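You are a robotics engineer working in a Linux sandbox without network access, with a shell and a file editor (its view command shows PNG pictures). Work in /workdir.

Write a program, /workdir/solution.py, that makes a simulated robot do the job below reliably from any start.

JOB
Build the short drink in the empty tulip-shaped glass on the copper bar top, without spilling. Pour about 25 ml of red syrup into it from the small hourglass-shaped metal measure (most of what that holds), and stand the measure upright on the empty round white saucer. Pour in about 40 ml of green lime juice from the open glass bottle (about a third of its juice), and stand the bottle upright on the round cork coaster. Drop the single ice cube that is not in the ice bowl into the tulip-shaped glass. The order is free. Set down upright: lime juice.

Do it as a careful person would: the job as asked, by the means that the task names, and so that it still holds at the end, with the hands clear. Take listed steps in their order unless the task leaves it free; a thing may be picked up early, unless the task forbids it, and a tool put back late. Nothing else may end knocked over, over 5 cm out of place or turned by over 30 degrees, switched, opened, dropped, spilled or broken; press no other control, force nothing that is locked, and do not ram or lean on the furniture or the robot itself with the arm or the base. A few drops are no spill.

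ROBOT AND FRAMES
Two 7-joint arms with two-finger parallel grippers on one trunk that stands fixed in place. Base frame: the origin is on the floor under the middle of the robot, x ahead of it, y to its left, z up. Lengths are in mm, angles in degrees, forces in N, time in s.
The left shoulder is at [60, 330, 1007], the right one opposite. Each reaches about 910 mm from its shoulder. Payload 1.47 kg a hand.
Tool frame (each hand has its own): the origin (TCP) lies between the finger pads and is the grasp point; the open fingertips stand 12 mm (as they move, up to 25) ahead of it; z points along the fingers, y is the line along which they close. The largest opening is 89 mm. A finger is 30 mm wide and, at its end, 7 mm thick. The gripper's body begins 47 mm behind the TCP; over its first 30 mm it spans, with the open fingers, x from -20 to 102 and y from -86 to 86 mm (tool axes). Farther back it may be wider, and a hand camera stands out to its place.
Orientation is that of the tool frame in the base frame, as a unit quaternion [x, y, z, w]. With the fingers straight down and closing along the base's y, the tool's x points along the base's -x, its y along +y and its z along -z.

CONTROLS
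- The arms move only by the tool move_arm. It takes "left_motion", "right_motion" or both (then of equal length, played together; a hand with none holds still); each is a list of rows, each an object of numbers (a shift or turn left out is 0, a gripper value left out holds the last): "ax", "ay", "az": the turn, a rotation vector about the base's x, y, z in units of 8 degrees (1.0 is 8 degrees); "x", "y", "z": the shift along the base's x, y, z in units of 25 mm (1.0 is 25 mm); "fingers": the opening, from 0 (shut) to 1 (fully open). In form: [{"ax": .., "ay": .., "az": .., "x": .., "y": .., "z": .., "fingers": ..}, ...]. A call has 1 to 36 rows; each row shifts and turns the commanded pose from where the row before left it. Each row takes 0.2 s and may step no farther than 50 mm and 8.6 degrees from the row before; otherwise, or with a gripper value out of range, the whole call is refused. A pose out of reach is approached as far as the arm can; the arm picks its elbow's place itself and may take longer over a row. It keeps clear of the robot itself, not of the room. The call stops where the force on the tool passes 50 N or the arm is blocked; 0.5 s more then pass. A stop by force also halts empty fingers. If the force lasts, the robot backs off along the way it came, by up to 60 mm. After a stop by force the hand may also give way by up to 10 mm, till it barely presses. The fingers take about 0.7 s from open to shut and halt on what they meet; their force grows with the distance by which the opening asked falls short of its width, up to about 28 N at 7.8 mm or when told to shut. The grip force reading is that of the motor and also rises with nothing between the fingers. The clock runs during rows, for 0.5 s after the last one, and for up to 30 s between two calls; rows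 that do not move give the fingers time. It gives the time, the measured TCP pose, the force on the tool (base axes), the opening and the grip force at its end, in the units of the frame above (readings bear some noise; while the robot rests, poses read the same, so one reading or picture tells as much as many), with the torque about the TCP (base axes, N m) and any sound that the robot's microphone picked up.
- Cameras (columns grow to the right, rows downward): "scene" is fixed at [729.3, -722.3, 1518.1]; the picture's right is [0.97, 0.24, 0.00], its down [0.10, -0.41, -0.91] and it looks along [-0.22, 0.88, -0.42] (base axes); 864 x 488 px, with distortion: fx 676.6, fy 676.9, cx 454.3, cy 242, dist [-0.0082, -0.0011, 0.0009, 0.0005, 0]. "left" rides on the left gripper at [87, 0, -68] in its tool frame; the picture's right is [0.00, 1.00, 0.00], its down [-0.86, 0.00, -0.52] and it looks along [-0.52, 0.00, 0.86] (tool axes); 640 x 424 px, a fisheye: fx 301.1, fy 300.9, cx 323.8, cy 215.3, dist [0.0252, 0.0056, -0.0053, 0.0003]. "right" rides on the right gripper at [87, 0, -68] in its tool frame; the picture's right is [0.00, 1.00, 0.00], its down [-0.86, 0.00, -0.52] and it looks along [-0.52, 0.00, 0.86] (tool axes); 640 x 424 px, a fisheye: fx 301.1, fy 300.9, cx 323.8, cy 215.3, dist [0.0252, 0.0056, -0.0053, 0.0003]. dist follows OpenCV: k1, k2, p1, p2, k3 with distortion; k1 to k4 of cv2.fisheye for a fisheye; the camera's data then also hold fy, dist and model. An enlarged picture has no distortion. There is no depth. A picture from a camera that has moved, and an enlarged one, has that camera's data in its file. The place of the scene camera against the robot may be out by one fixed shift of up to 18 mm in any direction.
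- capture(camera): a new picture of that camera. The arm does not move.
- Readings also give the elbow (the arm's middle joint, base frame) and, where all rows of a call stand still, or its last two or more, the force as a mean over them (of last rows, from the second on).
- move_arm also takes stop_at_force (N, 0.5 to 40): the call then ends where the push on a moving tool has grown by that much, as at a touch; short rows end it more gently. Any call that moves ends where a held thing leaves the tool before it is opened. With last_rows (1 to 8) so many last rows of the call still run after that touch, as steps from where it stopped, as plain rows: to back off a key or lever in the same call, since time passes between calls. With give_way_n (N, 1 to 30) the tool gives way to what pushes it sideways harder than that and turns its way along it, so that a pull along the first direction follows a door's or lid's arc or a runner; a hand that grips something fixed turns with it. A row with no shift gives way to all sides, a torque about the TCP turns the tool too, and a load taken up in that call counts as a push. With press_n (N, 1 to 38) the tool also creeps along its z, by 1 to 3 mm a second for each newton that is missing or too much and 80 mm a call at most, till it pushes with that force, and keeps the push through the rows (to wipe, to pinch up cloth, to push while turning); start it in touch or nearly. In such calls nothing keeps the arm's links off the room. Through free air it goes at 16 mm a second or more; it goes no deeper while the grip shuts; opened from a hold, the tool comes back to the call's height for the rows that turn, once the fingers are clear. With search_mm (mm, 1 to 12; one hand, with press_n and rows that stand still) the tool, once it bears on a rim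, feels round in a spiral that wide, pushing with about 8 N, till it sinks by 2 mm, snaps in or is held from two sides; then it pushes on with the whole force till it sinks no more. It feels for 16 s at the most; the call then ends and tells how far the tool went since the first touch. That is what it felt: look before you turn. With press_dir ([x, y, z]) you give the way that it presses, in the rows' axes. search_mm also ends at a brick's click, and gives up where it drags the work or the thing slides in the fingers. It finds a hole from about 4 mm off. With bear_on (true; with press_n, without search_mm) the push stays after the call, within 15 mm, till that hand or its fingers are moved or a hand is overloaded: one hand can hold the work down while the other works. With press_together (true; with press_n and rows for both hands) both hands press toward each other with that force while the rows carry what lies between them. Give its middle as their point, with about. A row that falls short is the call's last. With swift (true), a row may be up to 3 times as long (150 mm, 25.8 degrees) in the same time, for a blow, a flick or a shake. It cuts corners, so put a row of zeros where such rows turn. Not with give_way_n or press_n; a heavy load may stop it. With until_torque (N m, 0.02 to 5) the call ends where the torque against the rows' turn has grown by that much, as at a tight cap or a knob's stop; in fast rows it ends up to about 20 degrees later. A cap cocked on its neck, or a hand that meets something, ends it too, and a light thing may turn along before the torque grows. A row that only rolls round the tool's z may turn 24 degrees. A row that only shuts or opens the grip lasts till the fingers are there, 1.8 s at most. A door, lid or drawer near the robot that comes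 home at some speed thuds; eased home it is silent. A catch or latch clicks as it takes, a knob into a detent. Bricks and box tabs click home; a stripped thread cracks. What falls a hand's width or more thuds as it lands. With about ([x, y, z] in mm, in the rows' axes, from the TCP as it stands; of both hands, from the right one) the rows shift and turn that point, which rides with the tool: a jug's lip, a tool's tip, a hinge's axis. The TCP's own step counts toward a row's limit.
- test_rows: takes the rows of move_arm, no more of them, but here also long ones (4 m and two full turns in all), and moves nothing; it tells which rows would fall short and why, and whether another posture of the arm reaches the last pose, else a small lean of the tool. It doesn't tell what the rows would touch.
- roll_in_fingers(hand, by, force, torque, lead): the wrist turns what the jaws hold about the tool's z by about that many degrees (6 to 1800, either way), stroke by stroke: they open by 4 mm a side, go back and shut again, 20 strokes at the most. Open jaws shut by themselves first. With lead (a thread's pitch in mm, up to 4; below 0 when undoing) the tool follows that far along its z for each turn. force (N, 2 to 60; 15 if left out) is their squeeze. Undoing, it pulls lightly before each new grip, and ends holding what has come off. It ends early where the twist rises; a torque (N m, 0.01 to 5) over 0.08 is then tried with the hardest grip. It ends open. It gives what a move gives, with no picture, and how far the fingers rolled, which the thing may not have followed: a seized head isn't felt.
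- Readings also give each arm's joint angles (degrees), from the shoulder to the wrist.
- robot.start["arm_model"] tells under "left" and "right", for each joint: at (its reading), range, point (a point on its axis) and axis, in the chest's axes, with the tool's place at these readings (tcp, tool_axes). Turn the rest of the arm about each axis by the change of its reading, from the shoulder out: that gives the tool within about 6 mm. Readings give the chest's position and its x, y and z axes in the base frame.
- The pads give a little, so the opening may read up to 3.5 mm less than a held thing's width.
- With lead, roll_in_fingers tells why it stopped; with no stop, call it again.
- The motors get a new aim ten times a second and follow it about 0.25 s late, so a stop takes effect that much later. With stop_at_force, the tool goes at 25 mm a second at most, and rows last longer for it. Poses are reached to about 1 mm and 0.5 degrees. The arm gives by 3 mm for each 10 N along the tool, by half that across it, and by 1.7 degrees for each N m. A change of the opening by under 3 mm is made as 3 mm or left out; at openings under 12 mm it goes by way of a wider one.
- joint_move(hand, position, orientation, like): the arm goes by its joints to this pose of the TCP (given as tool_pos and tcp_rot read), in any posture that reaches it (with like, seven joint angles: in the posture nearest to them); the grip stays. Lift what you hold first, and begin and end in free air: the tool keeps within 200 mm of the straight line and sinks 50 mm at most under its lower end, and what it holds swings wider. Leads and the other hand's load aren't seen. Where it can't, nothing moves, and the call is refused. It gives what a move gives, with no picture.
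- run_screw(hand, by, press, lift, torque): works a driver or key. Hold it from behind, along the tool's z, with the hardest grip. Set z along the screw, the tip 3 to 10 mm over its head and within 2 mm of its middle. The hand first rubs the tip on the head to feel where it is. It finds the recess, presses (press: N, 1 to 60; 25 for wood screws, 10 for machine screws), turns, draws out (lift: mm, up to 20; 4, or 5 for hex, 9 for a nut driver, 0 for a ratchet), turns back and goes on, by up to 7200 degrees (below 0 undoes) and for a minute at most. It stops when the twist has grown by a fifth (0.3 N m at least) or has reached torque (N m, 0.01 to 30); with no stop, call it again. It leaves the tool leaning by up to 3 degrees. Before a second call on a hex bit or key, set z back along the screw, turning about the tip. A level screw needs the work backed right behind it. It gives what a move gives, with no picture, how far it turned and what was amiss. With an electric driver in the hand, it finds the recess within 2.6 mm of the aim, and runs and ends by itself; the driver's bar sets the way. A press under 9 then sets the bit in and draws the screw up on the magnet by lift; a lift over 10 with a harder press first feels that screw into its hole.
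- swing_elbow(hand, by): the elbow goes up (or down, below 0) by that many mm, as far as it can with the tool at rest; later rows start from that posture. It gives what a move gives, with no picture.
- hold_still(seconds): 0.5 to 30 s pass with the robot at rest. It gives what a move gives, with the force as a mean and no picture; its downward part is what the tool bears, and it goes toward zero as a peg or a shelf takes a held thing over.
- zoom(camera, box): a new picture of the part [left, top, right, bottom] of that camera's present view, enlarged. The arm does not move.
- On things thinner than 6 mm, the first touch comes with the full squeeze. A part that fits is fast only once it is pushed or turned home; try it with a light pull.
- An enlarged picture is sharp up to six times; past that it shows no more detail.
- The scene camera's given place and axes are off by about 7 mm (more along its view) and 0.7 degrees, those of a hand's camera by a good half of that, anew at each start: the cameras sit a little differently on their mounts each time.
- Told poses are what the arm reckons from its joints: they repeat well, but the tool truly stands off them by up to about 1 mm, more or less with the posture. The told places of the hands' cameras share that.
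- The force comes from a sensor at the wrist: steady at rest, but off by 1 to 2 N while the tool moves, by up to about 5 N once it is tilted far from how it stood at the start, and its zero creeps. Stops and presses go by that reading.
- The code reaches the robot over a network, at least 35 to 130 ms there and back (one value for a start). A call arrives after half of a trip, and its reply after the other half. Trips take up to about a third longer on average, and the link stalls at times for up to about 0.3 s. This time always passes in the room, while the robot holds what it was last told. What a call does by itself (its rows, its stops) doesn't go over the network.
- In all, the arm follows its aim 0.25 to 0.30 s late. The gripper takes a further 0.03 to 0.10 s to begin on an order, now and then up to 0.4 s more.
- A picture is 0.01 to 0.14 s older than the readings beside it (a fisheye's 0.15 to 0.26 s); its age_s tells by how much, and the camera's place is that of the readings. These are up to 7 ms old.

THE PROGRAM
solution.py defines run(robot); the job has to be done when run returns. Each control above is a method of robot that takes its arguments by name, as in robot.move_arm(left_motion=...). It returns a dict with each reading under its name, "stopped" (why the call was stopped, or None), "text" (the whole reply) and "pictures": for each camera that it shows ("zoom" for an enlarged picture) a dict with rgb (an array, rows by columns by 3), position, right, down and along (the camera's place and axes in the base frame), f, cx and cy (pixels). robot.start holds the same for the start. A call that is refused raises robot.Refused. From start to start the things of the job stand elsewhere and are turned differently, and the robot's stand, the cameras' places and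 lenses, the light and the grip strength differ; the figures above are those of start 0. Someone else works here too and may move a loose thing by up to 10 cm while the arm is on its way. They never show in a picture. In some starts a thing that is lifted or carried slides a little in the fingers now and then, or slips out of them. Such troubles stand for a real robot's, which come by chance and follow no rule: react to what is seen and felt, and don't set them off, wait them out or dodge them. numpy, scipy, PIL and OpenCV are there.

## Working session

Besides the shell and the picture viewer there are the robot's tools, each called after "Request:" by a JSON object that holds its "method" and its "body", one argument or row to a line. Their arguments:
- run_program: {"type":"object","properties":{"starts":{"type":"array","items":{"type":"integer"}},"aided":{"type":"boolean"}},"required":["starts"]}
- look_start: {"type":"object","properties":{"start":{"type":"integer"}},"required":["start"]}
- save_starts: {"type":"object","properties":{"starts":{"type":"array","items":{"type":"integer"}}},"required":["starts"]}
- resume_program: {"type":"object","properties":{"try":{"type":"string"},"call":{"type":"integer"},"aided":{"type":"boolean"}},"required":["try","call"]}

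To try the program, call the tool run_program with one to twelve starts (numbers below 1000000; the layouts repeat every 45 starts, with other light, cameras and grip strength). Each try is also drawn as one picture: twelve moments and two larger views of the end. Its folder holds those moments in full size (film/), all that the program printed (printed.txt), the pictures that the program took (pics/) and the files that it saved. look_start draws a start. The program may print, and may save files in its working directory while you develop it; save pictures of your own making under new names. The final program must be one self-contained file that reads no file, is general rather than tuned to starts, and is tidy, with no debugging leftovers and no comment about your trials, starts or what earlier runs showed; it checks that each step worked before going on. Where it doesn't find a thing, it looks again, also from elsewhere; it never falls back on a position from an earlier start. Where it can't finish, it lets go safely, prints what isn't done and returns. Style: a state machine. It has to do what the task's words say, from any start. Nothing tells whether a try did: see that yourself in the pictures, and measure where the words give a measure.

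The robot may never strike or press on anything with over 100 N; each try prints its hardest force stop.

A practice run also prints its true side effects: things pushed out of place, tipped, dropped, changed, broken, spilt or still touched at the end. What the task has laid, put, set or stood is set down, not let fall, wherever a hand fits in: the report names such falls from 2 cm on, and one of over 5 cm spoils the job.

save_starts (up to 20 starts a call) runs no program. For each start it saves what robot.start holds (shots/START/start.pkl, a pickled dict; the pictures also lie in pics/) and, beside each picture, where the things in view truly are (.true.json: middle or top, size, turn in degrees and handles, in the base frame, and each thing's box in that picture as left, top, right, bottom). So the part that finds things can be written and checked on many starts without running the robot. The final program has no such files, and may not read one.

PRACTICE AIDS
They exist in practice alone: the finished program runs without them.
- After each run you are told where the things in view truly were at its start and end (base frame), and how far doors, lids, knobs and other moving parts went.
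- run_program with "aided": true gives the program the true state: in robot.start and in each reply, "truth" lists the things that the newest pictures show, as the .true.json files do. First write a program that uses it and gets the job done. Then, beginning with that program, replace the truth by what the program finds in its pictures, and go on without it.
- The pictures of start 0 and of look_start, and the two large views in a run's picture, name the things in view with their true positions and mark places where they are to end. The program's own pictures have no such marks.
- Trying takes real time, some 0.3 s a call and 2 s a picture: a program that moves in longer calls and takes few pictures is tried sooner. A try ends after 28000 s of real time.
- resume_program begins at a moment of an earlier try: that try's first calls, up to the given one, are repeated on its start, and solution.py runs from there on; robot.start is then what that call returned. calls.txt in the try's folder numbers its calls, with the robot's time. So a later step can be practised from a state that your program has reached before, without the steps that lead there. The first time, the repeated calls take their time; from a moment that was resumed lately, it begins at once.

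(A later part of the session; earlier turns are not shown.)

```bash
cd /workdir && cat parts/a_head.py parts/b_things.py parts/c_arm.py
```

```text
"""Builds a short drink: syrup from the measure, lime juice from the bottle, one ice cube.

The hand cameras survey the bar top, a sampling planner picks the arm, the grasp and the way
for each step, and the free hand watches the level in the glass while the other one pours.
Lengths are in mm, volumes in ml, angles in degrees (joint angles in radians).
"""
import heapq
import itertools
from contextlib import suppress
from dataclasses import dataclass, replace
from enum import Enum, auto
from functools import cached_property

import cv2
import numpy as np
from scipy import ndimage, optimize
from scipy.spatial import cKDTree
from scipy.spatial.transform import Rotation

HANDS = ("left", "right")
OTHER = dict(zip(HANDS, HANDS[::-1]))
TABLE = 940.0                       # height of the bar top
TABLE_FRONT = 310.0                 # nothing of the bar lies nearer to the robot
TALLEST = 265.0                     # nothing on the bar top is taller
STAND_HEIGHT = 6.0                  # of the coaster, and of the well of the saucer
UP = np.array([0.0, 0.0, 1.0])
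MAX_OPENING = 89.0


class Trouble(Exception):
    """A step did not work out."""


class NoWay(Trouble):
    """No free way was found for an arm."""


# ---------------------------------------------------------------- geometry

def unit(v):
    return v / np.linalg.norm(v, axis=-1, keepdims=True)


def heading(yaw, pitch=0.0):
    """Unit vectors with this compass direction that point `pitch` below the level."""
    a, p = np.broadcast_arrays(np.radians(yaw), np.radians(pitch))
    return np.stack([np.cos(a) * np.cos(p), np.sin(a) * np.cos(p), -np.sin(p)], -1)


def bearing(v):
    return np.degrees(np.arctan2(v[..., 1], v[..., 0]))


def wrap(angle):
    return (angle + 180.0) % 360.0 - 180.0


def tool_axes(yaw, pitch):
    """Tool orientation: fingers along the heading, closing level, camera on top."""
    z, x = heading(yaw, pitch), heading(yaw, np.asarray(pitch) - 90.0)
    return np.stack([x, np.cross(z, x), z], -1)


def turn(rotvec):
    """Rotation matrices of rotation vectors given in degrees."""
    rotvec = np.asarray(rotvec, float)
    flat = Rotation.from_rotvec(rotvec.reshape(-1, 3), degrees=True).as_matrix()
    return flat.reshape(rotvec.shape + (3,))


def turn_between(start, end):
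    """Rotation vectors (degrees, base axes) that take one orientation to the other."""
    m = end @ np.swapaxes(start, -1, -2)
    return Rotation.from_matrix(m.reshape(-1, 3, 3)).as_rotvec(degrees=True).reshape(m.shape[:-1])


def apply(matrix, v):
    return (matrix @ v[..., None])[..., 0]


def as_balls(centres, radii):
    """A list of balls (x, y, z, radius)."""
    return np.concatenate([centres, np.broadcast_to(radii, centres.shape[:-1])[..., None]], -1).reshape(-1, 4)


def on_table(xy, height=0.0):
    xy = np.asarray(xy, float)
    return np.concatenate([xy, (np.zeros(xy.shape[:-1]) + TABLE + height)[..., None]], -1)


# ---------------------------------------------------------------- the things of the job

@dataclass(frozen=True)
class Shape:
    """A thing that is round about its upright axis; profiles are (height, radius) pairs."""
    outside: tuple
    inside: tuple = ()

    @property
    def height(self):
        return self.outside[-1][0]

    @property
    def radius(self):
        return max(r for _, r in self.outside)

    @property
    def rim(self):
        return self.outside[-1][1]

    def radius_at(self, z):
        return np.interp(z, *np.transpose(self.outside))

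    def bore_at(self, z):
        return np.interp(z, *np.transpose(self.inside))

    def _slices(self):
        edges = np.linspace(self.inside[0][0], self.height, 401)
        z = (edges[1:] + edges[:-1]) / 2
        return edges, z, self.bore_at(z), edges[1] - edges[0]

    def volume_at(self, level):
        edges, _, r, dz = self._slices()
        return np.interp(level, edges, np.r_[0, np.cumsum(np.pi * r * r * dz)]) / 1000

    def level_of(self, volume):
        edges = self._slices()[0]
        return np.interp(volume, self.volume_at(edges), edges)

    def holds(self, tilt):
        """What stays inside at this tilt."""
        _, z, r, dz = self._slices()
        slope = np.tan(np.radians(np.clip(tilt, 0.01, 89.99)))
        dry = np.clip((self.inside[-1][1] - (self.height - z) / slope) / r, -1, 1)
        return float(np.sum(r * r * (np.arccos(dry) - dry * np.sqrt(1 - dry * dry))) * dz / 1000)

    def tilt_for(self, volume):
        """The tilt at which this much stays inside."""
        tilts = np.arange(90.0, -0.1, -0.25)
        return float(np.interp(volume, [self.holds(t) for t in tilts], tilts))

    def skin(self, spacing, around):
        """Points on the outside, from the middle of the foot, with the axis as z."""
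        z = np.linspace(0, self.height, int(np.ceil(self.height / spacing)) + 1)[:, None, None]
        rings = self.radius_at(z) * heading(np.arange(around) * 360.0 / around) + z * UP
        return np.r_[np.zeros((1, 3)), rings.reshape(-1, 3)]

    def ring(self, z):
        """Points round the outside at this height."""
        return self.radius_at(z) * heading(np.arange(0, 360, 45.0)) + z * UP

    def lines(self, eye):
        """Points and directions of the lines that it shows to an eye: its rim, its foot and its two sides."""
        points, directions = [], []
        for z, radius in (self.outside[-1], self.outside[0]):
            angles = np.linspace(0, 360, int(2.5 * radius), endpoint=False)
            points.append(radius * heading(angles) + z * UP)
            directions.append(heading(angles + 90.0))
        z = np.arange(2.0, self.height - 1.0, 3.0)
        radius, slope = self.radius_at(z), self.radius_at(z + 0.5) - self.radius_at(z - 0.5)
        cosine = (radius + slope * (eye[2] - z)) / np.hypot(*eye[:2])
        z, radius, slope, cosine = (values[np.abs(cosine) < 0.9, None] for values in (z, radius, slope, cosine))
        for side in (-1, 1):
            out = heading(bearing(eye) + side * np.degrees(np.arccos(cosine[:, 0])))
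            points.append(radius * out + z * UP)
            directions.append(slope * out + UP)
        return np.concatenate(points), np.concatenate(directions)

    @cached_property
    def _distances(self):
        out, z = np.meshgrid(np.arange(200.0), np.arange(300.0), indexing="ij")
        free = (z > self.height) | (out > self.radius_at(z))
        cavity = (z > self.inside[0][0]) & (out < self.bore_at(z) - 0.5) if self.inside else False
        return [ndimage.distance_transform_edt(mask).astype(np.float32) for mask in (free, free | cavity)]

    def distance(self, foot, points, hollow=False):
        """How far points are from this thing, as a solid or as a vessel, with its foot at that place."""
        out = np.hypot(points[..., 0] - foot[0], points[..., 1] - foot[1])
        return self._distances[hollow][np.minimum(out + 0.5, 199).astype(np.int32),
                                       np.clip(points[..., 2] - foot[2] + 0.5, 0, 299).astype(np.int32)]


class Cube(Shape):
    """A cube, which counts as round where only the room that it takes matters."""

    def lines(self, eye):
        half, steps = self.height / 2, np.linspace(-0.8, 0.8, 12)[:, None]
        points, directions = [], []
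        for a, b in itertools.combinations(np.r_[np.eye(3), -np.eye(3)], 2):
            if a @ b == 0 and max((eye - half * UP) @ a, (eye - half * UP) @ b) > half:
                points.append(half * (UP + a + b + steps * np.cross(a, b)))
                directions.append(np.tile(np.cross(a, b), (len(steps), 1)))
        return np.concatenate(points), np.concatenate(directions)


SHAPES = {
    "glass": Shape(((0, 23), (6, 24), (12, 30), (22, 34), (40, 31.5), (68, 25), (86, 27), (110, 35)),
                   ((9.5, 20), (14, 28), (22, 32), (40, 29.5), (68, 23), (86, 25), (110, 33.3))),
    "measure": Shape(((0, 19.5), (31, 9), (34, 9), (88, 22)), ((35, 8.2), (88, 21.2))),
    "bottle": Shape(((0, 35.5), (79, 35.5), (148, 22.5), (155, 25), (169, 25)),
                    ((5, 33.3), (79, 33.3), (148, 20.3), (155, 22), (169, 22))),
    "cube": Cube(((0, 17), (25, 17))),
    "coaster": Shape(((0, 50), (6, 50))),
    "saucer": Shape(((0, 35), (20, 75)), ((6, 31), (20, 72))),
}


@dataclass(frozen=True)
class Grip:
    """A way to hold a thing. Pairs are ranges that the planner draws from."""
    lowest: tuple       # height on the thing of the lower edge of the pads
    pitch: tuple        # how far the fingers point below the level
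    ahead: tuple        # how far the thing's axis lies ahead of the TCP
    opening: tuple      # of the fingers on their way in
    width: float        # of the thing between the pads
    cost: float         # of choosing it
    suits: bool = True  # whether the thing's task can be done in this hold, or it can only be moved


@dataclass(frozen=True)
class Pour:
    """What is poured from a vessel, and how."""
    amount: float
    slack: float        # by which it may fall short
    most_tilt: float
    sides: dict         # ways that it may be tipped, from the heading of the fingers, with their costs
    lip_path: tuple     # (tilt, how far the lip is then short of the middle of the glass) pairs


@dataclass(frozen=True)
class Task:
    """Where a thing is to go, and how it can be held."""
    stand: str
    stand_heights: tuple    # range for the height of its foot, over that of the stand, when it is let go
    stand_slack: float      # how far from the middle of the stand it may be put
    grips: tuple
    sag: float              # room kept under it, in case it sinks in the fingers


POURS = {
    "measure": Pour(25.0, 6.0, 62.0, {0.0: 0.0, -20.0: 0.7, 20.0: 0.7, -50.0: 5.0, 50.0: 5.0},
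                    ((0, 0), (25, -3), (40, 0), (62, 8))),
    "bottle": Pour(40.0, 3.5, 94.0, {-90.0: 0.0, 90.0: 0.0}, ((0, 10), (90, 10))),
}
TASKS = {
    "cube": Task("glass", (88.0, 112.0), 0.0, (Grip((8, 8), (45, 90), (10, 14), (46, 64), 26.0, 0.0),), 0.0),
    "measure": Task("saucer", (6.0, 6.0), 4.0, (Grip((18.5, 18.5), (22, 40), (5, 12), (40, 66), 27.0, 0.0),
                                                Grip((64, 66), (8, 70), (7, 13), (58, 72), 43.0, 9.0),
                                                Grip((66, 66), (60, 90), (6, 12), (58, 72), 43.0, 10.0, False)), 0.0),
    "bottle": Task("coaster", (6.0, 6.0), 8.0, (Grip((38, 48), (9, 25), (4, 9), (89, 89), 71.0, 0.0),
                                                Grip((132, 132), (0, 90), (4, 11), (66, 80), 50.0, 1.0, False)), 30.0),
}
# ---------------------------------------------------------------- the arms and the room they need

def fingertip(opening):
    """How far the fingertips stand ahead of the TCP."""
    return np.interp(opening, [22, 44, 71, 89], [25, 24, 19, 12])


def hand_balls(opening):
    """Centres (tool frame) and radii of balls that cover the hand at these openings."""
    half, tip = np.asarray(opening, float) / 2, fingertip(opening)
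    out, back = np.interp(opening, [0, 44, 89], [46, 64, 78]), np.interp(opening, [0, 44, 89], [-44, -51, -70])
    balls = [(94, 0, -83, 20), (60, 0, -106, 12), (0, 0, -160, 44), (-42, 0, -94, 17), (-42, 0, -108, 17)]
    for side in (-1, 1):
        balls += [(x, side * (half + y), tip - z, r) for x in (-9, 9) for y, z, r in ((5, 5, 6), (7, 21, 8))]
        balls += [(0, side * (half + 13), tip - 45, 14), (0, side * (half + 12 + out) / 2, (tip - 45 + back) / 2, 13),
                  (0, side * out, back, 11), (0, side * 22, -90, 31), (0, side * 14, -125, 36)]
        balls += [(x, side * y, z, 15) for x in (-10, 10) for y, z in ((13, -61), (39, -56))]
    centres = np.stack([np.stack(np.broadcast_arrays(x, y, z, half)[:3], -1) for x, y, z, _ in balls], -2)
    return centres.astype(float), np.array([ball[3] for ball in balls], float)


class Arm:
    """Kinematics of one arm, for many postures at once."""

    TURN_LENGTH = 200.0     # mm of error that a radian of error counts for
    # Balls that cover the links of the right arm: joint, place from it in the zero posture, radius.
    LINKS = np.array([
        (1, 0, 62, 10, 70), (1, 0, 66, 100, 66), (1, 0, 0, 150, 54), (1, 0, 0, 205, 54),
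        (2, 8, 4, -42, 55), (2, 52, 24, 0, 55),
        (3, 0, -30, 0, 54), (3, 0, -73, 0, 55), (3, -40, -72, 45, 55), (3, -76, -70, 84, 56), (3, -78, -8, 90, 56),
        (3, -78, 0, 142, 53), (3, -78, 0, 190, 52),
        (4, 0, -10, -112, 52), (4, 0, -46, -72, 48), (4, 0, -50, -30, 47), (4, 0, -48, 6, 48),
        (5, 0, 14, 0, 48), (5, -40, 10, 2, 48), (5, -76, 0, 4, 48), (5, -76, 0, 50, 45)])
    UPPER, OUTER = slice(0, 4), slice(12, 26)       # the balls of the upper arm, and from the wrist to the hand

    def __init__(self, model, chest, rng):
        self.rng = rng
        self.low, self.high = np.radians(model["range"]).T
        self.high[5] = min(self.high[5], np.radians(155.0))     # short of folding the hand onto the forearm
        self._take_as_zero(np.array(model["point"]) + chest, unit(np.array(model["axis"])), np.array(model["tcp"]) + chest,
                           Rotation.from_matrix(np.array(model["tool_axes"]).T).as_matrix())
        self._take_as_zero(*self.forward(-np.radians(model["at"])))
        self.shoulder = self.points[0]
        self.link_places = self.LINKS[:, 1:4] * [1.0, -np.sign(self.shoulder[1]), 1.0]      # the left arm is its mirror image
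        self.seeds, keys = map(np.concatenate, zip(*(self._draw_seeds(10000) for _ in range(15))))
        self.seed_index = cKDTree(keys)

    def _draw_seeds(self, count):
        """Postures over the bar top to start a search from, and the keys of their poses."""
        seeds = self.rng.uniform(self.low + 0.2, self.high - 0.2, (count, 7))
        points, _, _, tool = self.forward(seeds)
        usable = (points[:, 3, 2] > self.shoulder[2] - 20) & (points[:, 6, 2] > TABLE) & (points[:, 6, 0] > 50)
        return seeds[usable], self._pose_key(points[usable, 6], tool[usable])

    def _take_as_zero(self, points, axes, tcp, tool):
        self.points, self.axes, self.tcp, self.tool = points, axes, tcp, tool
        self.cross = np.cross(np.eye(3), axes[:, None])

    @staticmethod
    def _pose_key(flange, tool):
        return np.c_[flange - 97.0 * tool[:, :, 2], 150.0 * tool[:, :, 2], 60.0 * tool[:, :, 0]]

    def frames(self, q):
        """The point on each joint, and the orientation of the link behind it."""
        angle = q[..., None, None]
        rots = np.eye(3) + np.sin(angle) * self.cross + (1 - np.cos(angle)) * (self.cross @ self.cross)
        points = np.empty(q.shape + (3,))
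        points[..., 0, :] = self.points[0]
        for i in range(1, 7):
            points[..., i, :] = points[..., i - 1, :] + rots[..., i - 1, :, :] @ (self.points[i] - self.points[i - 1])
            rots[..., i, :, :] = rots[..., i - 1, :, :] @ rots[..., i, :, :]
        return points, rots

    def _tool_pose(self, points, rots):
        return points[..., 6, :] + rots[..., 6, :, :] @ (self.tcp - self.points[6]), rots[..., 6, :, :] @ self.tool

    def forward(self, q):
        """Joint points, joint axes, tool place and tool orientation."""
        points, rots = self.frames(q)
        return (points, apply(rots, self.axes), *self._tool_pose(points, rots))

    def step(self, q, place, rot, damping):
        """The least joint step toward a tool pose, and the error before it."""
        points, axes, tcp, tool = self.forward(q)
        twist = np.cross(np.swapaxes(tool, -1, -2), np.swapaxes(rot, -1, -2)).sum(-2) / 2
        sine = np.linalg.norm(twist, axis=-1, keepdims=True)
        angle = np.arctan2(sine, ((tool * rot).sum((-1, -2))[..., None] - 1) / 2)
        error = np.concatenate([place - tcp, self.TURN_LENGTH * twist * angle / np.maximum(sine, 1e-9)], -1)
        jac = np.concatenate([np.cross(axes, tcp[..., None, :] - points), self.TURN_LENGTH * axes], -1)
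        gram = np.swapaxes(jac, -1, -2) @ jac + damping ** 2 * np.eye(6)
        return (jac @ np.linalg.solve(gram, error[..., None]))[..., 0], np.linalg.norm(error, axis=-1)

    def swung(self, q, by):
        """The postures with the elbow swung a little, by so many degrees of joint travel, the tool at rest."""
        points, axes, tcp, _ = self.forward(q)
        jac = np.concatenate([np.cross(axes, tcp[..., None, :] - points), self.TURN_LENGTH * axes], -1)
        return q + np.radians(by) * np.linalg.svd(jac)[0][..., 6]

    @staticmethod
    def cramp(q):
        """A cost for postures that joint moves are loath to take: far folded, the upper arm plumb or far askew."""
        lean, fold = np.degrees(q[..., 1]), np.degrees(q[..., 3])
        askew = np.hypot(lean * np.sin(q[..., 0]), np.minimum(lean * np.cos(q[..., 0]), 0))
        return np.maximum([fold - 150.0, 10.0 - np.abs(lean), askew - 38.0], 0).sum(0) / 4.0

    def solve(self, place, rot, q=None):
        """Postures for tool poses, near q or else drawn by chance, and which of them are good."""
        if q is None:
            near = self.seed_index.query(self._pose_key(place - 150.0 * rot[:, :, 2], rot), k=12)[1]
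            q = self.seeds[near[np.arange(len(near)), self.rng.integers(0, 12, len(near))]]
        for damping in [40.0] * 4 + [12.0] * 4 + [3.0] * 5:
            dq, error = self.step(q, place, rot, damping)
            dq *= np.minimum(1, 0.6 / np.maximum(np.abs(dq).max(-1, keepdims=True), 1e-9))
            q = np.clip(q + dq, self.low + 0.15, self.high - 0.15)
        return q, error < 0.5

    def follow(self, q, places, rots):
        """The postures along tool paths, and the strain of each: 1 at a limit or a singular spot."""
        postures, strain = [], np.zeros(len(q))
        for i in range(places.shape[1]):
            before, errors = q, []
            for damping in (6.0, 3.0, 2.0):
                dq, error = self.step(q, places[:, i], rots[:, i], damping)
                q = q + np.clip(dq, -0.6, 0.6)
                errors.append(error)
            haste = np.abs(q - before).max(-1) * self.TURN_LENGTH / (errors[0] + 3.0)
            play = np.minimum(q - self.low, self.high - q).min(-1)
            strain = np.max([strain, haste / 6.0, errors[-1] / 3.0, np.exp((0.1 - play) / 0.15)], 0)
            postures.append(q)
        return np.stack(postures, 1), strain

    def body(self, q, opening):
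        """Centres of the balls that cover the links and the hand, their radii, and the tool pose."""
        points, rots = self.frames(q)
        tcp, tool = self._tool_pose(points, rots)
        joint = self.LINKS[:, 0]
        links = points[..., joint, :] + apply(rots[..., joint, :, :], self.link_places)
        hand, radii = hand_balls(opening)
        centres = np.concatenate([links, tcp[..., None, :] + hand @ np.swapaxes(tool, -1, -2)], -2)
        return centres, np.r_[self.LINKS[:, 4], radii], tcp, tool

    def outline(self, q):
        """Fewer, larger balls (x, y, z, radius) that cover the arm in these postures."""
        centres, radii, tcp, tool = self.body(q, MAX_OPENING)
        count = len(self.LINKS) + 3
        centres = np.concatenate([centres[..., :count, :], (tcp - 45 * tool[..., 2])[..., None, :]], -2)
        sizes = np.broadcast_to(np.r_[radii[:count], 85.0], centres.shape[:-1])
        return np.concatenate([centres, sizes[..., None]], -1)


@dataclass(frozen=True)
class Room:
    """What stands in the way of an arm."""
    field: np.ndarray           # distances to the clutter, on a grid
    things: dict                # the things of the job: where their feet are
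    cube_yaw: float = 0.0
    other: np.ndarray = None    # the outline of the other arm

    CELL, FAR = 4.0, 110.0
    LOW, HIGH = np.array([200.0, -800.0, TABLE]), np.array([1120.0, 820.0, TABLE + 340])
    GRID = [np.arange(low, high, 4.0, dtype=np.float32) for low, high in zip(LOW, HIGH)]

    @classmethod
    def field_of(cls, heights):
        """Distances to a height map that is laid on the grid."""
        field = np.full([len(axis) for axis in cls.GRID], cls.FAR, np.float32)
        for top in np.arange(10.0, heights.max() + 10, 10.0):
            aside = cv2.distanceTransform((heights <= top - 10).astype(np.uint8), cv2.DIST_L2, 5) * cls.CELL
            above = np.maximum(cls.GRID[2] - TABLE - top, 0).astype(np.float32)
            np.minimum(field, np.sqrt(np.minimum(aside, cls.FAR)[..., None] ** 2 + above ** 2), out=field)
        return field

    def without(self, *names):
        return replace(self, things={name: foot for name, foot in self.things.items() if name not in names})

    def eased(self, by):
        """The room with so much less margin on the clutter that stands close by the things of the job."""
        x, y, z = np.meshgrid(*self.GRID, indexing="ij", sparse=True)
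        near = np.any([(x - a) ** 2 + (y - b) ** 2 + (z - c) ** 2 < 160.0 ** 2 for a, b, c in self.things.values()], 0)
        return replace(self, field=self.field + np.float32(by) * (near & (self.field > 0)))

    def distance(self, points):
        nearest = np.full(points.shape[:-1], self.FAR, np.float32)
        low = (points[..., 2] < TABLE + 300) & (points[..., 0] > self.LOW[0])
        points = points[low].astype(np.float32)
        index = np.clip(((points - self.LOW) / self.CELL + 0.5).astype(np.int32), 0, np.array(self.field.shape) - 1)
        found = self.field[tuple(index.T)]
        for name, foot in self.things.items():
            found = np.minimum(found, SHAPES[name].distance(foot, points))
        nearest[low] = found
        return nearest

    def spare(self, arm, q, opening, load=None):
        """The least spare room of each posture; `load` are held points in the tool frame."""
        centres, radii, tcp, tool = arm.body(q, opening)
        link = np.arange(len(radii)) < len(arm.LINKS)
        x, y, z = np.moveaxis(centres, -1, 0)
        clutter = self.distance(centres) - radii - np.where(link, 8.0, 4.0)
        table = np.hypot(np.maximum(TABLE_FRONT - x, 0), np.maximum(z - TABLE, 0)) - radii
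        post = np.minimum(np.minimum(np.hypot(x, y) - 70.0, z - 800.0), x + 165.0) - radii      # and the space behind
        x, y, z, outer = x[..., arm.OUTER], y[..., arm.OUTER], z[..., arm.OUTER], radii[arm.OUTER]
        stands = np.sqrt((x - 60.0) ** 2 + (np.abs(y) - 330.0) ** 2 + np.maximum(z - 1060.0, 0) ** 2) - 120.0 - outer
        fold = np.linalg.norm(centres[..., arm.OUTER, None, :] - centres[..., None, arm.UPPER, :], axis=-1)
        fold = (fold - radii[arm.UPPER]).min(-1) - outer - 8.0
        table = np.where(link, table - 8.0, 6.0 * (table - 2.0))
        spare = np.min([gaps.min(-1) for gaps in (clutter, table, post, stands, fold)], 0)
        if load is not None:
            spare = np.minimum(spare, self.distance(tcp[..., None, :] + load @ np.swapaxes(tool, -1, -2)).min(-1) - 3.0)
        if self.other is not None:
            mine, theirs = arm.outline(q), self.other.reshape(-1, 4)
            squared = (mine[..., :3] ** 2).sum(-1)[..., None] + (theirs[:, :3] ** 2).sum(-1) - 2 * mine[..., :3] @ theirs[:, :3].T
            apart = (np.sqrt(np.maximum(squared, 0)) - theirs[:, 3]).min(-1) - mine[..., 3]
            spare = np.minimum(spare, apart.min(-1) - 25.0)
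        return spare
```

```bash
cd /workdir && cat parts/f_view.py
```

```text
# ---------------------------------------------------------------- pictures

GRAIN = 1.2                             # pixels to a mm, at the most, at which outlines are sought
CUBE_SHARE = 0.12                       # of the top of the drink that a floating cube covers at least
MENISCUS = 1.2                          # the drink stands this much higher at the wall of the glass


class View:
    """A picture with the place and lens of its camera, and the parts of it that the robot hides."""

    def __init__(self, picture, camera, balls):
        self.camera, self.rgb = camera, picture["rgb"]
        self.told = np.array(picture["position"]), np.array([picture[axis] for axis in ("right", "down", "along")])
        self.position, self.axes = self.told
        self.focal = np.array([picture["f"], picture.get("fy", picture["f"])])
        self.centre = np.array([picture["cx"], picture["cy"]])
        self.fisheye = picture.get("model") == "fisheye"
        self.dist = np.array(picture.get("dist", np.zeros(5)), float)
        self.balls = balls

    @property
    def logs(self):
        return cv2.LUT(self.rgb, np.log(np.arange(12.0, 268.0, dtype=np.float32)))

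    def mount(self, error):
        """Corrects the told pose by a turn (degrees) and a shift, both in the camera's own axes."""
        position, axes = self.told
        self.position, self.axes = position + error[3:] @ axes, turn(error[:3]).T @ axes
        return self

    def project(self, points):
        local = (points - self.position) @ self.axes.T
        off = np.maximum(np.hypot(local[..., 0], local[..., 1]), 1e-9)
        if self.fisheye:
            angle = np.minimum(np.arctan2(off, local[..., 2]), 1.5)
            reach = angle * np.polyval(np.r_[self.dist[3::-1], 1.0], angle * angle)
        else:
            slope = np.minimum(off / np.maximum(local[..., 2], 1e-9), 2.0)
            reach = slope * np.polyval(np.r_[self.dist[1::-1], 1.0], slope * slope)
        return local[..., :2] * (reach / off)[..., None] * self.focal + self.centre

    def rays(self, pixels):
        """Directions of pixels in the camera's own axes."""
        flat = (pixels - self.centre) / self.focal
        angle = reach = np.maximum(np.linalg.norm(flat, axis=-1, keepdims=True), 1e-9)
        for _ in range(5 * self.fisheye):
            angle = reach / np.polyval(np.r_[self.dist[3::-1], 1.0], angle * angle)
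        angle = angle if self.fisheye else np.arctan(reach)
        return np.concatenate([flat * np.sin(angle) / reach, np.cos(angle)], -1)

    def on_plane(self, rays, height=0.0):
        rays = rays @ self.axes
        return self.position + rays * (TABLE + height - self.position[2]) / rays[..., 2:]

    @cached_property
    def clear(self):
        """1 where the picture shows the room, 0 where one of the balls or the edge of the lens hides it."""
        (rows, columns), balls = self.rgb.shape[:2], self.balls
        rays = self.rays(np.stack(np.meshgrid(np.arange(0.5, columns, 2), np.arange(0.5, rows, 2)), -1))
        local = (balls[:, :3] - self.position) @ self.axes.T
        away = np.linalg.norm(local, axis=1)
        outside = away > balls[:, 3] + 5.0
        limits = np.sqrt(1 - (balls[outside, 3] / away[outside]) ** 2)
        clear = (rays @ unit(local[outside]).T < limits).all(-1) & (rays[..., 2] > np.cos(np.radians(58.0)))
        if self.camera in HANDS:
            clear &= rays[..., 1] < 0.6 * rays[..., 2]      # the body of the gripper
        return cv2.resize(clear.astype(np.uint8), (columns, rows))

    def shows(self, points):
        return self.sample(self.clear, points) > 0

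    def sample(self, image, points):
        """Values of an image of this view at points in the room; 0 outside of it."""
        pixels = self.project(points).astype(np.float32)
        return cv2.remap(image, pixels.reshape(len(pixels), -1, 2), None, cv2.INTER_LINEAR).reshape(
            points.shape[:-1] + image.shape[2:])


def blur(image, sigma):
    return cv2.GaussianBlur(image, (0, 0), sigma)


def edge_field(logs):
    """Edges as vectors at twice the angle of their normal, nearly 1 long where they stand out."""
    logs = blur(logs, 0.6)
    across, along = cv2.Sobel(logs, -1, 0, 1, scale=0.125), cv2.Sobel(logs, -1, 1, 0, scale=0.125)
    parts = across ** 2 - along ** 2, 2 * across * along, across ** 2 + along ** 2
    tensor = blur(np.stack([part.mean(-1) for part in parts], -1), 0.8)
    return tensor[..., :2] / (tensor[..., 2] + 0.7 * blur(tensor[..., 2], 3.5) + 0.016 ** 2)[..., None]


def plane_grid(low, high, cell):
    """Points on the bar top; x grows with the row and y with the column."""
    return on_table(np.stack(np.meshgrid(*(np.arange(a, b, cell) for a, b in zip(low, high)), indexing="ij"), -1))


def mount_errors(views):
    """How each hand camera sits off its told pose, from the pattern of the bar top seen from many places."""
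    cell, half, reach = 1.5, 16, 10
    grid = plane_grid((TABLE_FRONT, -650.0), (1050.0, 650.0), cell)
    margin = half + reach
    rows, columns = np.mgrid[margin:grid.shape[0] - margin:20, margin:grid.shape[1] - margin:20].reshape(2, -1)
    errors, sizes = np.zeros((2, 6)), np.array([0.4, 0.4, 0.4, 4.0, 4.0, 4.0])
    for _ in range(2):
        patterns, merits, sightings = [], [], []
        for view in views:
            view.mount(errors[HANDS.index(view.camera)])
            grey = view.sample(view.logs.mean(-1), grid)
            pattern = blur(grey, 1.0) - blur(grey, 4.0)
            patterns.append(pattern / np.sqrt(blur(pattern ** 2, 5.0) + 1e-5))
            whole = ndimage.minimum_filter(view.shows(grid) & (np.abs(pattern) < 0.12), 2 * half + 1)
            merits.append(whole[rows, columns] * unit(view.position - grid[rows, columns])[:, 2])
        for row, column, merit in zip(rows, columns, np.transpose(merits)):
            first, *others = np.argsort(-merit)[:max((merit > 0.55).sum(), 1)]
            patch = patterns[first][row - half:row + half + 1, column - half:column + half + 1]
            for other in others:
                window = patterns[other][row - margin:row + margin + 1, column - margin:column + margin + 1]
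                match, shift = peak(cv2.matchTemplate(window, patch, cv2.TM_CCOEFF_NORMED))
                if match > 0.55:
                    spot = grid[row, column]
                    sightings += [(first, spot), (other, spot + np.r_[cell * (shift - reach), 0.0])]
        if len(sightings) < 60:
            raise Trouble("the bar top shows too little pattern")
        index, spots = (np.array(part) for part in zip(*sightings))
        rays = {i: (spots[index == i] - view.position) @ view.axes.T for i, view in enumerate(views)}

        def misfit(x):
            for i, view in enumerate(views):
                spots[index == i] = view.mount(x.reshape(2, 6)[HANDS.index(view.camera)]).on_plane(rays[i])
            return np.r_[(spots[::2] - spots[1::2])[:, :2].ravel(), (x.reshape(2, 6) / sizes).ravel()]

        for scale in (3.0, 0.7):
            fit = optimize.least_squares(misfit, errors.ravel(), loss="cauchy", f_scale=scale)
            errors = fit.x.reshape(2, 6)
    return dict(zip(HANDS, errors))


def peak(scores):
    """The highest score and its place, to a fraction of a cell."""
    index = np.array(np.unravel_index(np.argmax(scores), scores.shape))
    top, place = scores[tuple(index)], index.astype(float)
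    for axis, step in enumerate(np.eye(scores.ndim, dtype=int)):
        if 0 < index[axis] < scores.shape[axis] - 1:
            before, after = scores[tuple(index - step)], scores[tuple(index + step)]
            place[axis] += (after - before) / (4 * top - 2 * before - 2 * after + 1e-9)
    return float(top), place


def outline_match(view, name, feet, rots):
    """How well a picture shows the lines of a thing in each of these nearby poses, and what share of them is in sight."""
    foot, rot = feet[len(feet) // 2], rots[len(rots) // 2]
    points, directions = SHAPES[name].lines((view.position - foot) @ rot)
    spots = foot + points @ rot.T
    run = view.project(spots + 0.1 * directions @ rot.T) - view.project(spots)
    twice = 2 * np.arctan2(-run[:, 1], run[:, 0])
    shrink = min(1.0, GRAIN * np.linalg.norm(spots.mean(0) - view.position) / view.focal[0])
    edges = cv2.resize(edge_field(cv2.resize(view.logs, None, fx=shrink, fy=shrink, interpolation=cv2.INTER_AREA)),
                       view.clear.shape[::-1])
    seen = view.shows(spots[None])[0]
    if not seen.any():
        return np.zeros(len(feet)), 0.0
    found = view.sample(edges, feet[:, None] + points[seen] @ np.swapaxes(rots, 1, 2))
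    return (found[..., 0] * np.cos(twice[seen]) + found[..., 1] * np.sin(twice[seen])).mean(1), seen.mean()


def fit_pose(views, name, pose_of, spans):
    """The parameters, within these (reach, step) spans, of the pose that the pictures show best, and its match."""
    axes = [step * np.arange(-round(reach / step), round(reach / step) + 1) for reach, step in spans]
    grid = np.stack(np.meshgrid(*axes, indexing="ij"), -1)
    matches, shares = zip(*(outline_match(view, name, *pose_of(grid.reshape(-1, len(spans)))) for view in views))
    match, index = peak((np.dot(shares, matches) / max(sum(shares), 0.3)).reshape(grid.shape[:-1]))
    return grid.reshape(-1, len(spans))[0] + index * [step for _, step in spans], match


def fit_standing(views, name, foot, yaw=0.0, reach=9.0, yaw_reach=12.0):
    """The foot and the turn of a thing that stands near this place, and how well the pictures show it there."""
    def pose_of(x):
        return foot + x * [1.0, 1.0, 0.0], turn((yaw + x[:, 2:]) * UP)

    x, match = fit_pose(views, name, pose_of, [(reach, 1.0), (reach, 1.0), (yaw_reach * (name == "cube"), 3.0)])
    return foot + x * [1.0, 1.0, 0.0], yaw + x[2], match


def confirm(view, name, foot, yaw=0.0, slack=8.0):
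    """The foot and the turn of a thing as the picture shows it; Trouble unless it shows it at this place."""
    fitted, yaw, match = fit_standing([view], name, foot, yaw, reach=18.0, yaw_reach=18.0)
    if match < 0.16 or np.linalg.norm(fitted - foot) > slack:
        raise Trouble(f"the {name} is not seen where it was")
    return fitted, yaw


def fit_sunk(view, name, foot):
    """How far a vessel that is held upright hangs under this place of its foot; 0 unless the picture shows it."""
    middle, aside = 15.0, np.cross(UP, heading(bearing(foot - view.position)))

    def pose_of(x):
        return foot - (middle + x[:, :1]) * UP + x[:, 1:] * aside, np.tile(np.eye(3), (len(x), 1, 1))

    x, match = fit_pose([view], name, pose_of, [(24.0, 1.5), (6.0, 1.5)])
    return middle + x[0] if match > 0.2 else 0.0


class Gauge:
    """Reads the level of the drink off the far wall of the glass, in pictures that are all taken from one place."""

    HEIGHTS = np.arange(8.0, 56.0, 0.1)
    DEPTH = np.array([1.0, -3.0, 1.0])      # weights of log colours: the drink is redder and darker than the copper

    def __init__(self, view, glass, level):
        """Starts from a picture with the drink at about this level."""
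        self.glass, self.wall, self.level = glass, self.wall_colours(view, glass), level
        if level > 0:
            slope = ndimage.gaussian_filter1d(np.median(self.wall @ self.DEPTH, 1), 5.0, order=1)
            self.level = self.HEIGHTS[np.argmin(slope * (np.abs(self.HEIGHTS - MENISCUS - level) < 3.0))] - MENISCUS

    @classmethod
    def wall_colours(cls, view, glass):
        heights, arc = cls.HEIGHTS[:, None, None], heading(bearing(glass - view.position) + np.linspace(-45.0, 45.0, 41))
        return view.sample(view.logs, glass + heights * UP + SHAPES["glass"].bore_at(np.maximum(heights, 17.0)) * arc)

    def rise(self, view):
        """How much has been poured in since the last picture, from the top of the band that has deepened in colour."""
        confirm(view, "glass", self.glass)
        before = SHAPES["glass"].volume_at(self.level)
        change = ndimage.gaussian_filter1d(np.median((self.wall_colours(view, self.glass) - self.wall) @ self.DEPTH, 1), 3.0)
        change -= np.median(change[-100:])      # the camera sets its exposure anew
        wet = np.flatnonzero(change[:-100] > 0.22)
        if len(wet):
            near = change[max(wet[-1] - 25, 0):wet[-1] + 10]
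            top = max(wet[-1] - 25, 0) + np.flatnonzero(near > near.max() / 2)[-1]
            self.level = max(self.HEIGHTS[top] - MENISCUS, self.level)
        return SHAPES["glass"].volume_at(self.level) - before


def drink_top(view, glass, level):
    """The log colours of the top of the drink."""
    radii = 24.0 * np.sqrt(np.linspace(0, 1, 12))[:, None, None]
    return view.sample(blur(view.logs, 1.0), glass + level * UP + radii * heading(np.arange(0, 360, 10.0))).reshape(-1, 3)


def cube_share(top):
    """How much of the top of the drink is pale, as it is where an ice cube floats."""
    return np.mean(top[:, 1] > np.percentile(top[:, 1], 20) + 0.5)
```

```bash
cd /workdir && cat parts/i_job.py
```

```text
# ---------------------------------------------------------------- one hold of a thing

class Hold:
    """Carries out one move: takes the thing up, carries it, tips it and lets it go, with the other hand watching."""

    def __init__(self, rig, scout, room, move):
        self.rig, self.scout, self.room = rig, scout, room
        self.name, self.pours, self.spot, self.hand, self.plan = move.name, move.pours, move.spot, move.hand, move.plan
        self.hint, self.watcher, self.origin = move.plan, OTHER[move.hand], room.things[move.name]
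        self.width = None       # between the fingers, while the thing is off its support
        self.retreat = None     # the opening and the place that get the hand clear, while it is round a standing thing
        self.trail = []         # the places of its foot, and the headings of the hand, that it has been carried through

    def planner(self, effort=0.3):
        room = replace(self.room, other=self.rig.outline(self.watcher))
        return Planner(self.rig.arms[self.hand], room, effort, self.hint)

    def present(self):
        """The plan, to be continued from where the arm is now."""
        place, rot = self.rig.pose(self.hand)
        return Batch(self.plan, q=self.rig.joints(self.hand)[None], cost=np.zeros(1),
                     at=place + self.plan["foot"] @ rot.T, yaw=bearing(rot[None, :, 1]) + 90.0)

    def replan(self, pours, spot):
        """Plans the rest of the move anew; tells whether there is a way."""
        for effort in (0.3, 1.5):
            planner, plans = self.planner(effort), self.present()
            plans = planner.set_downs(planner.pours(plans, self.name) if pours else plans, self.name, spot)
            if len(plans):
                self.plan = self.hint = plans.best()
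                return True
        return False

    def reach(self):
        """Takes the open hand near the thing and makes sure that it is there."""
        plan, opening = self.plan, self.plan["opening"][0]
        self.rig.fingers(self.hand, opening, opening)
        self.rig.travel(self.hand, plan["ready_q"][0], self.planner().room)
        foot, yaw = confirm(self.scout.capture(self.hand), self.name, self.origin, self.room.cube_yaw, 6.0)
        self.origin = self.room.things[self.name] = (self.origin + foot) / 2
        plan["grasp_yaw"] = plan["grasp_yaw"] + yaw - self.room.cube_yaw
        self.plan = self.planner().approaches(plan, self.name, self.rig.joints(self.hand))
        if not len(self.plan):
            raise NoWay(f"no free way in to the {self.name}")

    def grasp(self):
        place, rot = upright_pose(self.plan, self.origin, self.plan["grasp_yaw"])
        ready, opening, width = place + self.plan["way_in"], self.plan["opening"][0], self.plan["width"][0]
        self.retreat = opening, ready
        self.rig.glide(self.hand, ready, rot, CAREFUL)
        self.rig.glide(self.hand, place, rot, CAREFUL)
        self.rig.fingers(self.hand, *np.arange(min(width + 9.0, opening), width - 9.0, -3.2), 0.0, 0.0)
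        if abs(self.rig.opening(self.hand) - width) > 5.0:
            raise Trouble(f"the fingers did not close on the {self.name}")
        self.width, self.retreat = self.rig.opening(self.hand), None
        self.trail.append((self.origin + HOVER * UP, self.plan["grasp_yaw"]))
        self.glide(place + HOVER * UP, rot, self.pace())

    def pace(self):
        return BRIMFUL if self.name == "measure" else STEADY

    def glide(self, places, rots, pace):
        self.rig.glide(self.hand, places, rots, pace)
        if abs(self.rig.opening(self.hand) - self.width) > 5.0:
            raise Trouble(f"the {self.name} slipped in the fingers")

    def carry(self, step):
        """Carries the thing along a planned way, coming to rest at each corner."""
        places, rots = (np.concatenate(part) for part in zip(*carry_keys(self.plan, step)))
        for leg in (slice(1, 2), slice(2, 4), slice(4, 5)):
            self.glide(places[leg], rots[leg], self.pace())
            self.trail += zip(self.plan[step + "_feet"][0, leg], self.plan[step + "_yaws"].T[leg])

    def watch(self, name, heights, places=(), rots=()):
        """Has the other hand look at a thing at these heights, past this arm as it is now and at these poses to come.

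        Gives the thing's foot as that hand's camera has it.
        """
        arm, foot, postures = self.rig.arms[self.hand], self.room.things[name], self.rig.joints(self.hand)[None]
        if len(places):
            postures = np.r_[postures, arm.follow(postures, places[None], rots[None])[0][0, len(places) // 3 - 1::len(places) // 3]]
        centres, radii, tcp, tool = arm.body(postures, self.rig.opening(self.hand))
        load = tcp[:, None] + held_points(self.plan, self.name)[0] @ np.swapaxes(tool, 1, 2)
        balls = np.r_[as_balls(centres, radii), as_balls(load, 8.0)]
        outlines = np.concatenate([arm.outline(postures), as_balls(load.mean(1), 100.0)[:, None]], 1)
        targets = foot + np.concatenate([SHAPES[name].ring(height) for height in heights])
        self.scout.watch(self.watcher, targets, self.room.without(name, self.name), balls, outlines)
        return confirm(self.close_up(name), name, foot, slack=10.0)[0]

    def close_up(self, name):
        shape = SHAPES[name]
        return self.scout.close_up(self.watcher, self.room.things[name] + shape.height / 2 * UP, 40.0 + shape.radius)

    def rest_watcher(self):
        load = np.r_[self.rig.pose(self.hand)[0] + 30.0 * UP, 110.0]
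        self.scout.rest(self.watcher, replace(self.scout.sky, other=np.r_[self.rig.outline(self.hand), [load]]))

    def check_sag(self):
        """Has the watching camera make sure that the vessel has not sunk in the fingers."""
        place, rot = self.rig.pose(self.hand)
        foot = place + rot @ self.plan["foot"][0]
        view = self.scout.close_up(self.watcher, foot + SHAPES[self.name].height / 2 * UP, 130.0)
        sunk = fit_sunk(view, self.name, foot)
        if sunk > 8.0:
            self.plan["foot"] = self.plan["foot"] - sunk * UP @ rot
            raise Trouble(f"the {self.name} has sunk in the fingers")

    def tipped(self, tilts):
        places, rots = pour_poses(self.plan, self.name, self.room.things["glass"], tilts)
        return places[0], rots[0]

    def tip(self, start, end, pace):
        self.glide(*self.tipped(np.linspace(start, end, 13)[1:]), pace)

    def set_down(self):
        """Lowers the thing till it bears, and lets go."""
        place, rot = upright_pose(self.plan, self.plan["stand_at"], self.plan["stand_yaw"])
        self.rig.lower(self.hand, place[0], rot[0])
        self.let_go()

    def let_go(self):
        self.room.things[self.name] = self.plan["stand_at"][0]
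        self.width, self.retreat = None, (self.plan["release"][0], self.rig.pose(self.hand)[0] + self.plan["way_out"])
        self.back_off()

    def back_off(self):
        (opening, place), width = self.retreat, self.rig.opening(self.hand)
        self.rig.fingers(self.hand, *np.minimum([width + 3.0, width + 7.0, opening, opening], opening))
        self.retreat = None
        self.rig.glide(self.hand, place, self.rig.pose(self.hand)[1][None], CAREFUL)

    def put_back(self):
        """Takes the thing back the way that it came, higher if the fingers tell that it has sunk, and stands it down."""
        shape, width = SHAPES[self.name], self.rig.opening(self.hand)
        held_at = -self.plan["foot"][0] @ tool_axes(0.0, self.plan["pitch"][0])[2]
        heights = np.arange(held_at, shape.height)
        sunk = heights[np.argmin(np.abs(2 * shape.radius_at(heights) - width))] - held_at if abs(width - self.width) > 3.0 else 0.0
        self.width = width
        self.rig.shift(self.hand, sunk * UP, self.pace())
        while self.trail:
            foot, yaw = self.trail[-1]
            self.glide(*upright_pose(self.plan, foot + sunk * UP, yaw), self.pace())
            self.trail.pop()
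        self.plan.update(stand_at=self.origin[None], stand_yaw=self.plan["grasp_yaw"], release=self.plan["opening"],
                         way_out=self.plan["way_in"])
        self.set_down()

    def abandon(self):
        """Ends the move after a setback, with the hand empty and clear."""
        if self.width is not None:
            self.rig.wait(1.0)
            if self.rig.opening(self.hand) > 12.0:
                self.rest_watcher()
                self.put_back()
            else:
                place = self.rig.pose(self.hand)[0]
                self.room.things[self.name] = on_table(self.present()["at"][0, :2])
                self.width, self.retreat = None, (self.plan["opening"][0], place + self.plan["way_in"])
        if self.retreat is not None:
            self.back_off()


# ---------------------------------------------------------------- the job

class State(Enum):
    SURVEY = auto()
    PLAN = auto()
    TAKE = auto()
    BRING = auto()
    POUR = auto()
    DELIVER = auto()
    STAND = auto()
    DROP = auto()
    RECOVER = auto()
    GIVE_UP = auto()
    DONE = auto()


class Job:
    """The state machine: each state is the method of that name, which gives the next state or raises Trouble."""

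    MOST_SETBACKS = 7

    def __init__(self, robot):
        self.rig = Rig(robot)
        self.scout = Scout(self.rig)
        self.room, self.moves, self.hold = None, [], None
        self.to_pour = {name: pour.amount for name, pour in POURS.items()}
        self.to_stand = set(TASKS)
        self.level = 0.0        # of the drink, as it was last seen

    def run(self):
        state, setbacks = State.SURVEY, 0
        while state is not State.DONE:
            try:
                state = getattr(self, state.name.lower())()
            except Trouble as trouble:
                print(f"Setback in state {state.name}: {trouble}.")
                setbacks += 4 if state in (State.SURVEY, State.PLAN) else 1
                state = State.RECOVER if setbacks < self.MOST_SETBACKS else State.GIVE_UP

    def survey(self):
        """Finds the things and the clutter, from other places again while something is missing."""
        last, found = self.room.things if self.room else {}, {}
        for scatter in (1.0, 2.0, 2.0):
            sweep = Sweep(self.scout.survey(scatter))
            for name in (name for name in LOOKS if not found.get(name)):
                let_go_in_glass = name == "cube" and name in last and np.hypot(*(last[name] - last["glass"])[:2]) < 40.0
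                if let_go_in_glass and found["glass"] and sweep.cube_in(found["glass"][0], self.level):
                    self.to_stand.discard(name)
                if name != "cube" or name in self.to_stand:
                    stands = [found[stand][0] for stand in ("coaster", "saucer") if name in POURS and found[stand]]
                    found[name] = sweep.find(name, stands, last.get(name))
                else:
                    found.pop(name, None)
            if all(found.values()):
                break
        else:
            raise Trouble("not found: " + ", ".join(name for name in found if not found[name]))
        things = {name: foot for name, (foot, _) in found.items()}
        self.room = Room(Room.field_of(sweep.clutter(things)), things, found.get("cube", (None, 0.0))[1])
        for name in POURS:
            stands = name not in self.to_pour and np.hypot(*(things[name] - things[TASKS[name].stand])[:2]) < 15.0
            self.to_stand = self.to_stand - {name} if stands else self.to_stand | {name}
        return State.PLAN if self.to_stand else State.DONE

    def plan(self):
        """Seeks the moves that do the rest of the job, harder and with less margin while it finds none."""
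        resting = {hand: self.rig.outline(hand) for hand in HANDS}
        for effort in (1.0, 2.0, 2.5):
            self.moves = plan_moves(self.rig.arms, self.room, resting, self.to_pour, self.to_stand, effort)
            if self.moves:
                return State.TAKE
            self.room = self.room.eased(4.0)
        raise NoWay("no way was found to do the job")

    def take(self):
        self.hold = Hold(self.rig, self.scout, self.room.eased(3.0), self.moves.pop(0))
        self.hold.reach()
        self.hold.grasp()
        return State.BRING if self.hold.pours else State.DELIVER

    def bring(self):
        """Brings the vessel to the glass, in a posture from which it can be tipped."""
        hold = self.hold
        for _ in range(3):
            if not hold.replan(True, hold.spot):
                break
            hold.carry("pour")
            if len(hold.planner().tips(hold.present(), hold.name)):
                return State.POUR
        raise NoWay(f"no way to pour from the {hold.name}")

    def pour(self):
        """Pours while the other hand's camera gauges the drink."""
        hold, pour = self.hold, POURS[self.hold.name]
        glass = hold.watch("glass", (20.0, 38.0), *hold.tipped(np.linspace(0, pour.most_tilt, 13)[1:]))
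        if TASKS[hold.name].sag:
            hold.check_sag()
        (self.pour_syrup if hold.name == "measure" else self.pour_juice)(glass)
        if self.to_pour[hold.name] > pour.slack:
            raise Trouble(f"the {hold.name} gave about {self.to_pour[hold.name]:.0f} ml too little")
        del self.to_pour[hold.name]
        hold.rest_watcher()
        return State.DELIVER

    def gauged(self, gauge):
        """Takes what has been poured since the last look off what is due."""
        self.to_pour[self.hold.name] -= gauge.rise(self.hold.close_up("glass"))
        self.level = gauge.level

    def pour_syrup(self, glass):
        """Tips the measure at a stroke, as syrup would creep down its side."""
        hold, shape, pour = self.hold, SHAPES["measure"], POURS["measure"]
        gauge = Gauge(hold.close_up("glass"), glass, self.level)
        keeps = shape.holds(0.0) - (pour.amount - self.to_pour["measure"])
        for _ in range(3):
            if self.to_pour["measure"] <= pour.slack:
                break
            keeps -= self.to_pour["measure"]
            tilt = min(shape.tilt_for(keeps) + 2.0, pour.most_tilt)
            try:
                self.rig.play(hold.hand, *hold.tipped(tilt * np.array([0.13, 0.42, 0.74, 1.0])), swift=True)
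                self.rig.wait(1.5)
            finally:
                hold.tip(tilt, 0.0, BRISK)
            self.rig.wait(1.0)
            self.gauged(gauge)
            if self.level == 0:
                raise Trouble("the syrup does not show in the glass")

    def pour_juice(self, glass):
        """Tips the bottle in short pours, each a little farther, and gauges the drink at rest between them."""
        hold, pour, pause, tilt = self.hold, POURS["bottle"], 79.0, 83.0
        try:
            hold.tip(0.0, pause, STEADY)
            gauge = Gauge(hold.close_up("glass"), glass, self.level)
            while self.to_pour["bottle"] > pour.slack and tilt < pour.most_tilt:
                tilt = min(tilt + np.clip(self.to_pour["bottle"] / 15.0, 0.5, 1.4), pour.most_tilt)
                try:
                    hold.tip(pause, tilt, GENTLE)
                    self.rig.wait(2.5)
                finally:
                    hold.tip(tilt, pause, CAREFUL)
                self.gauged(gauge)
        finally:
            hold.tip(pause, 0.0, BRISK)

    def deliver(self):
        """Carries the thing to over its stand, or a spot."""
        if not self.hold.replan(False, self.hold.spot):
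            raise NoWay(f"no way on with the {self.hold.name}")
        self.hold.carry("stand")
        return State.DROP if self.hold.name == "cube" and self.hold.spot is None else State.STAND

    def stand(self):
        hold, stand = self.hold, TASKS[self.hold.name].stand
        if hold.spot is None:
            hold.watch(stand, (SHAPES[stand].height,))
            hold.rest_watcher()
        hold.set_down()
        foot, yaw = confirm(self.scout.capture(hold.hand), hold.name, self.room.things[hold.name], hold.plan["stand_yaw"][0], 14.0)
        if hold.name == "cube":
            self.room = replace(self.room, cube_yaw=yaw)
        return self.finish()

    def drop(self):
        hold = self.hold
        place, rot = upright_pose(hold.plan, hold.plan["stand_at"], hold.plan["stand_yaw"])
        glass = hold.watch("glass", (38.0,), *(path[0] for path in pose_path([(place, rot), (place + hold.plan["way_out"], rot)], [3])))
        before = drink_top(hold.close_up("glass"), glass, self.level)
        hold.glide(place, rot, CAREFUL)
        hold.let_go()
        self.rig.wait(1.0)
        change = np.abs(drink_top(hold.close_up("glass"), glass, self.level) - before).max(1)
        if np.mean(change > 0.2) < CUBE_SHARE:
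            raise Trouble("the cube does not show in the glass")
        del self.room.things["cube"]
        hold.rest_watcher()
        return self.finish()

    def finish(self):
        """Ends a move that has worked."""
        if self.hold.spot is None:
            self.to_stand.remove(self.hold.name)
        self.hold = None
        self.rest()
        return State.TAKE if self.moves else State.DONE

    def rest(self):
        for hand in HANDS:
            self.scout.rest(hand, replace(self.room or self.scout.sky, other=self.rig.outline(OTHER[hand])))

    def recover(self):
        if self.hold:
            self.hold.abandon()
            self.hold = None
        self.rest()
        return State.SURVEY

    def give_up(self):
        with suppress(Trouble):
            self.recover()
        left = [f"pouring from the {name}" for name in self.to_pour]
        left += [f"getting the {name} to the {TASKS[name].stand}" for name in TASKS if name in self.to_stand]
        print("Not done: " + (", ".join(left) or "checking the result") + ".")
        return State.DONE


def run(robot):
    Job(robot).run()
```

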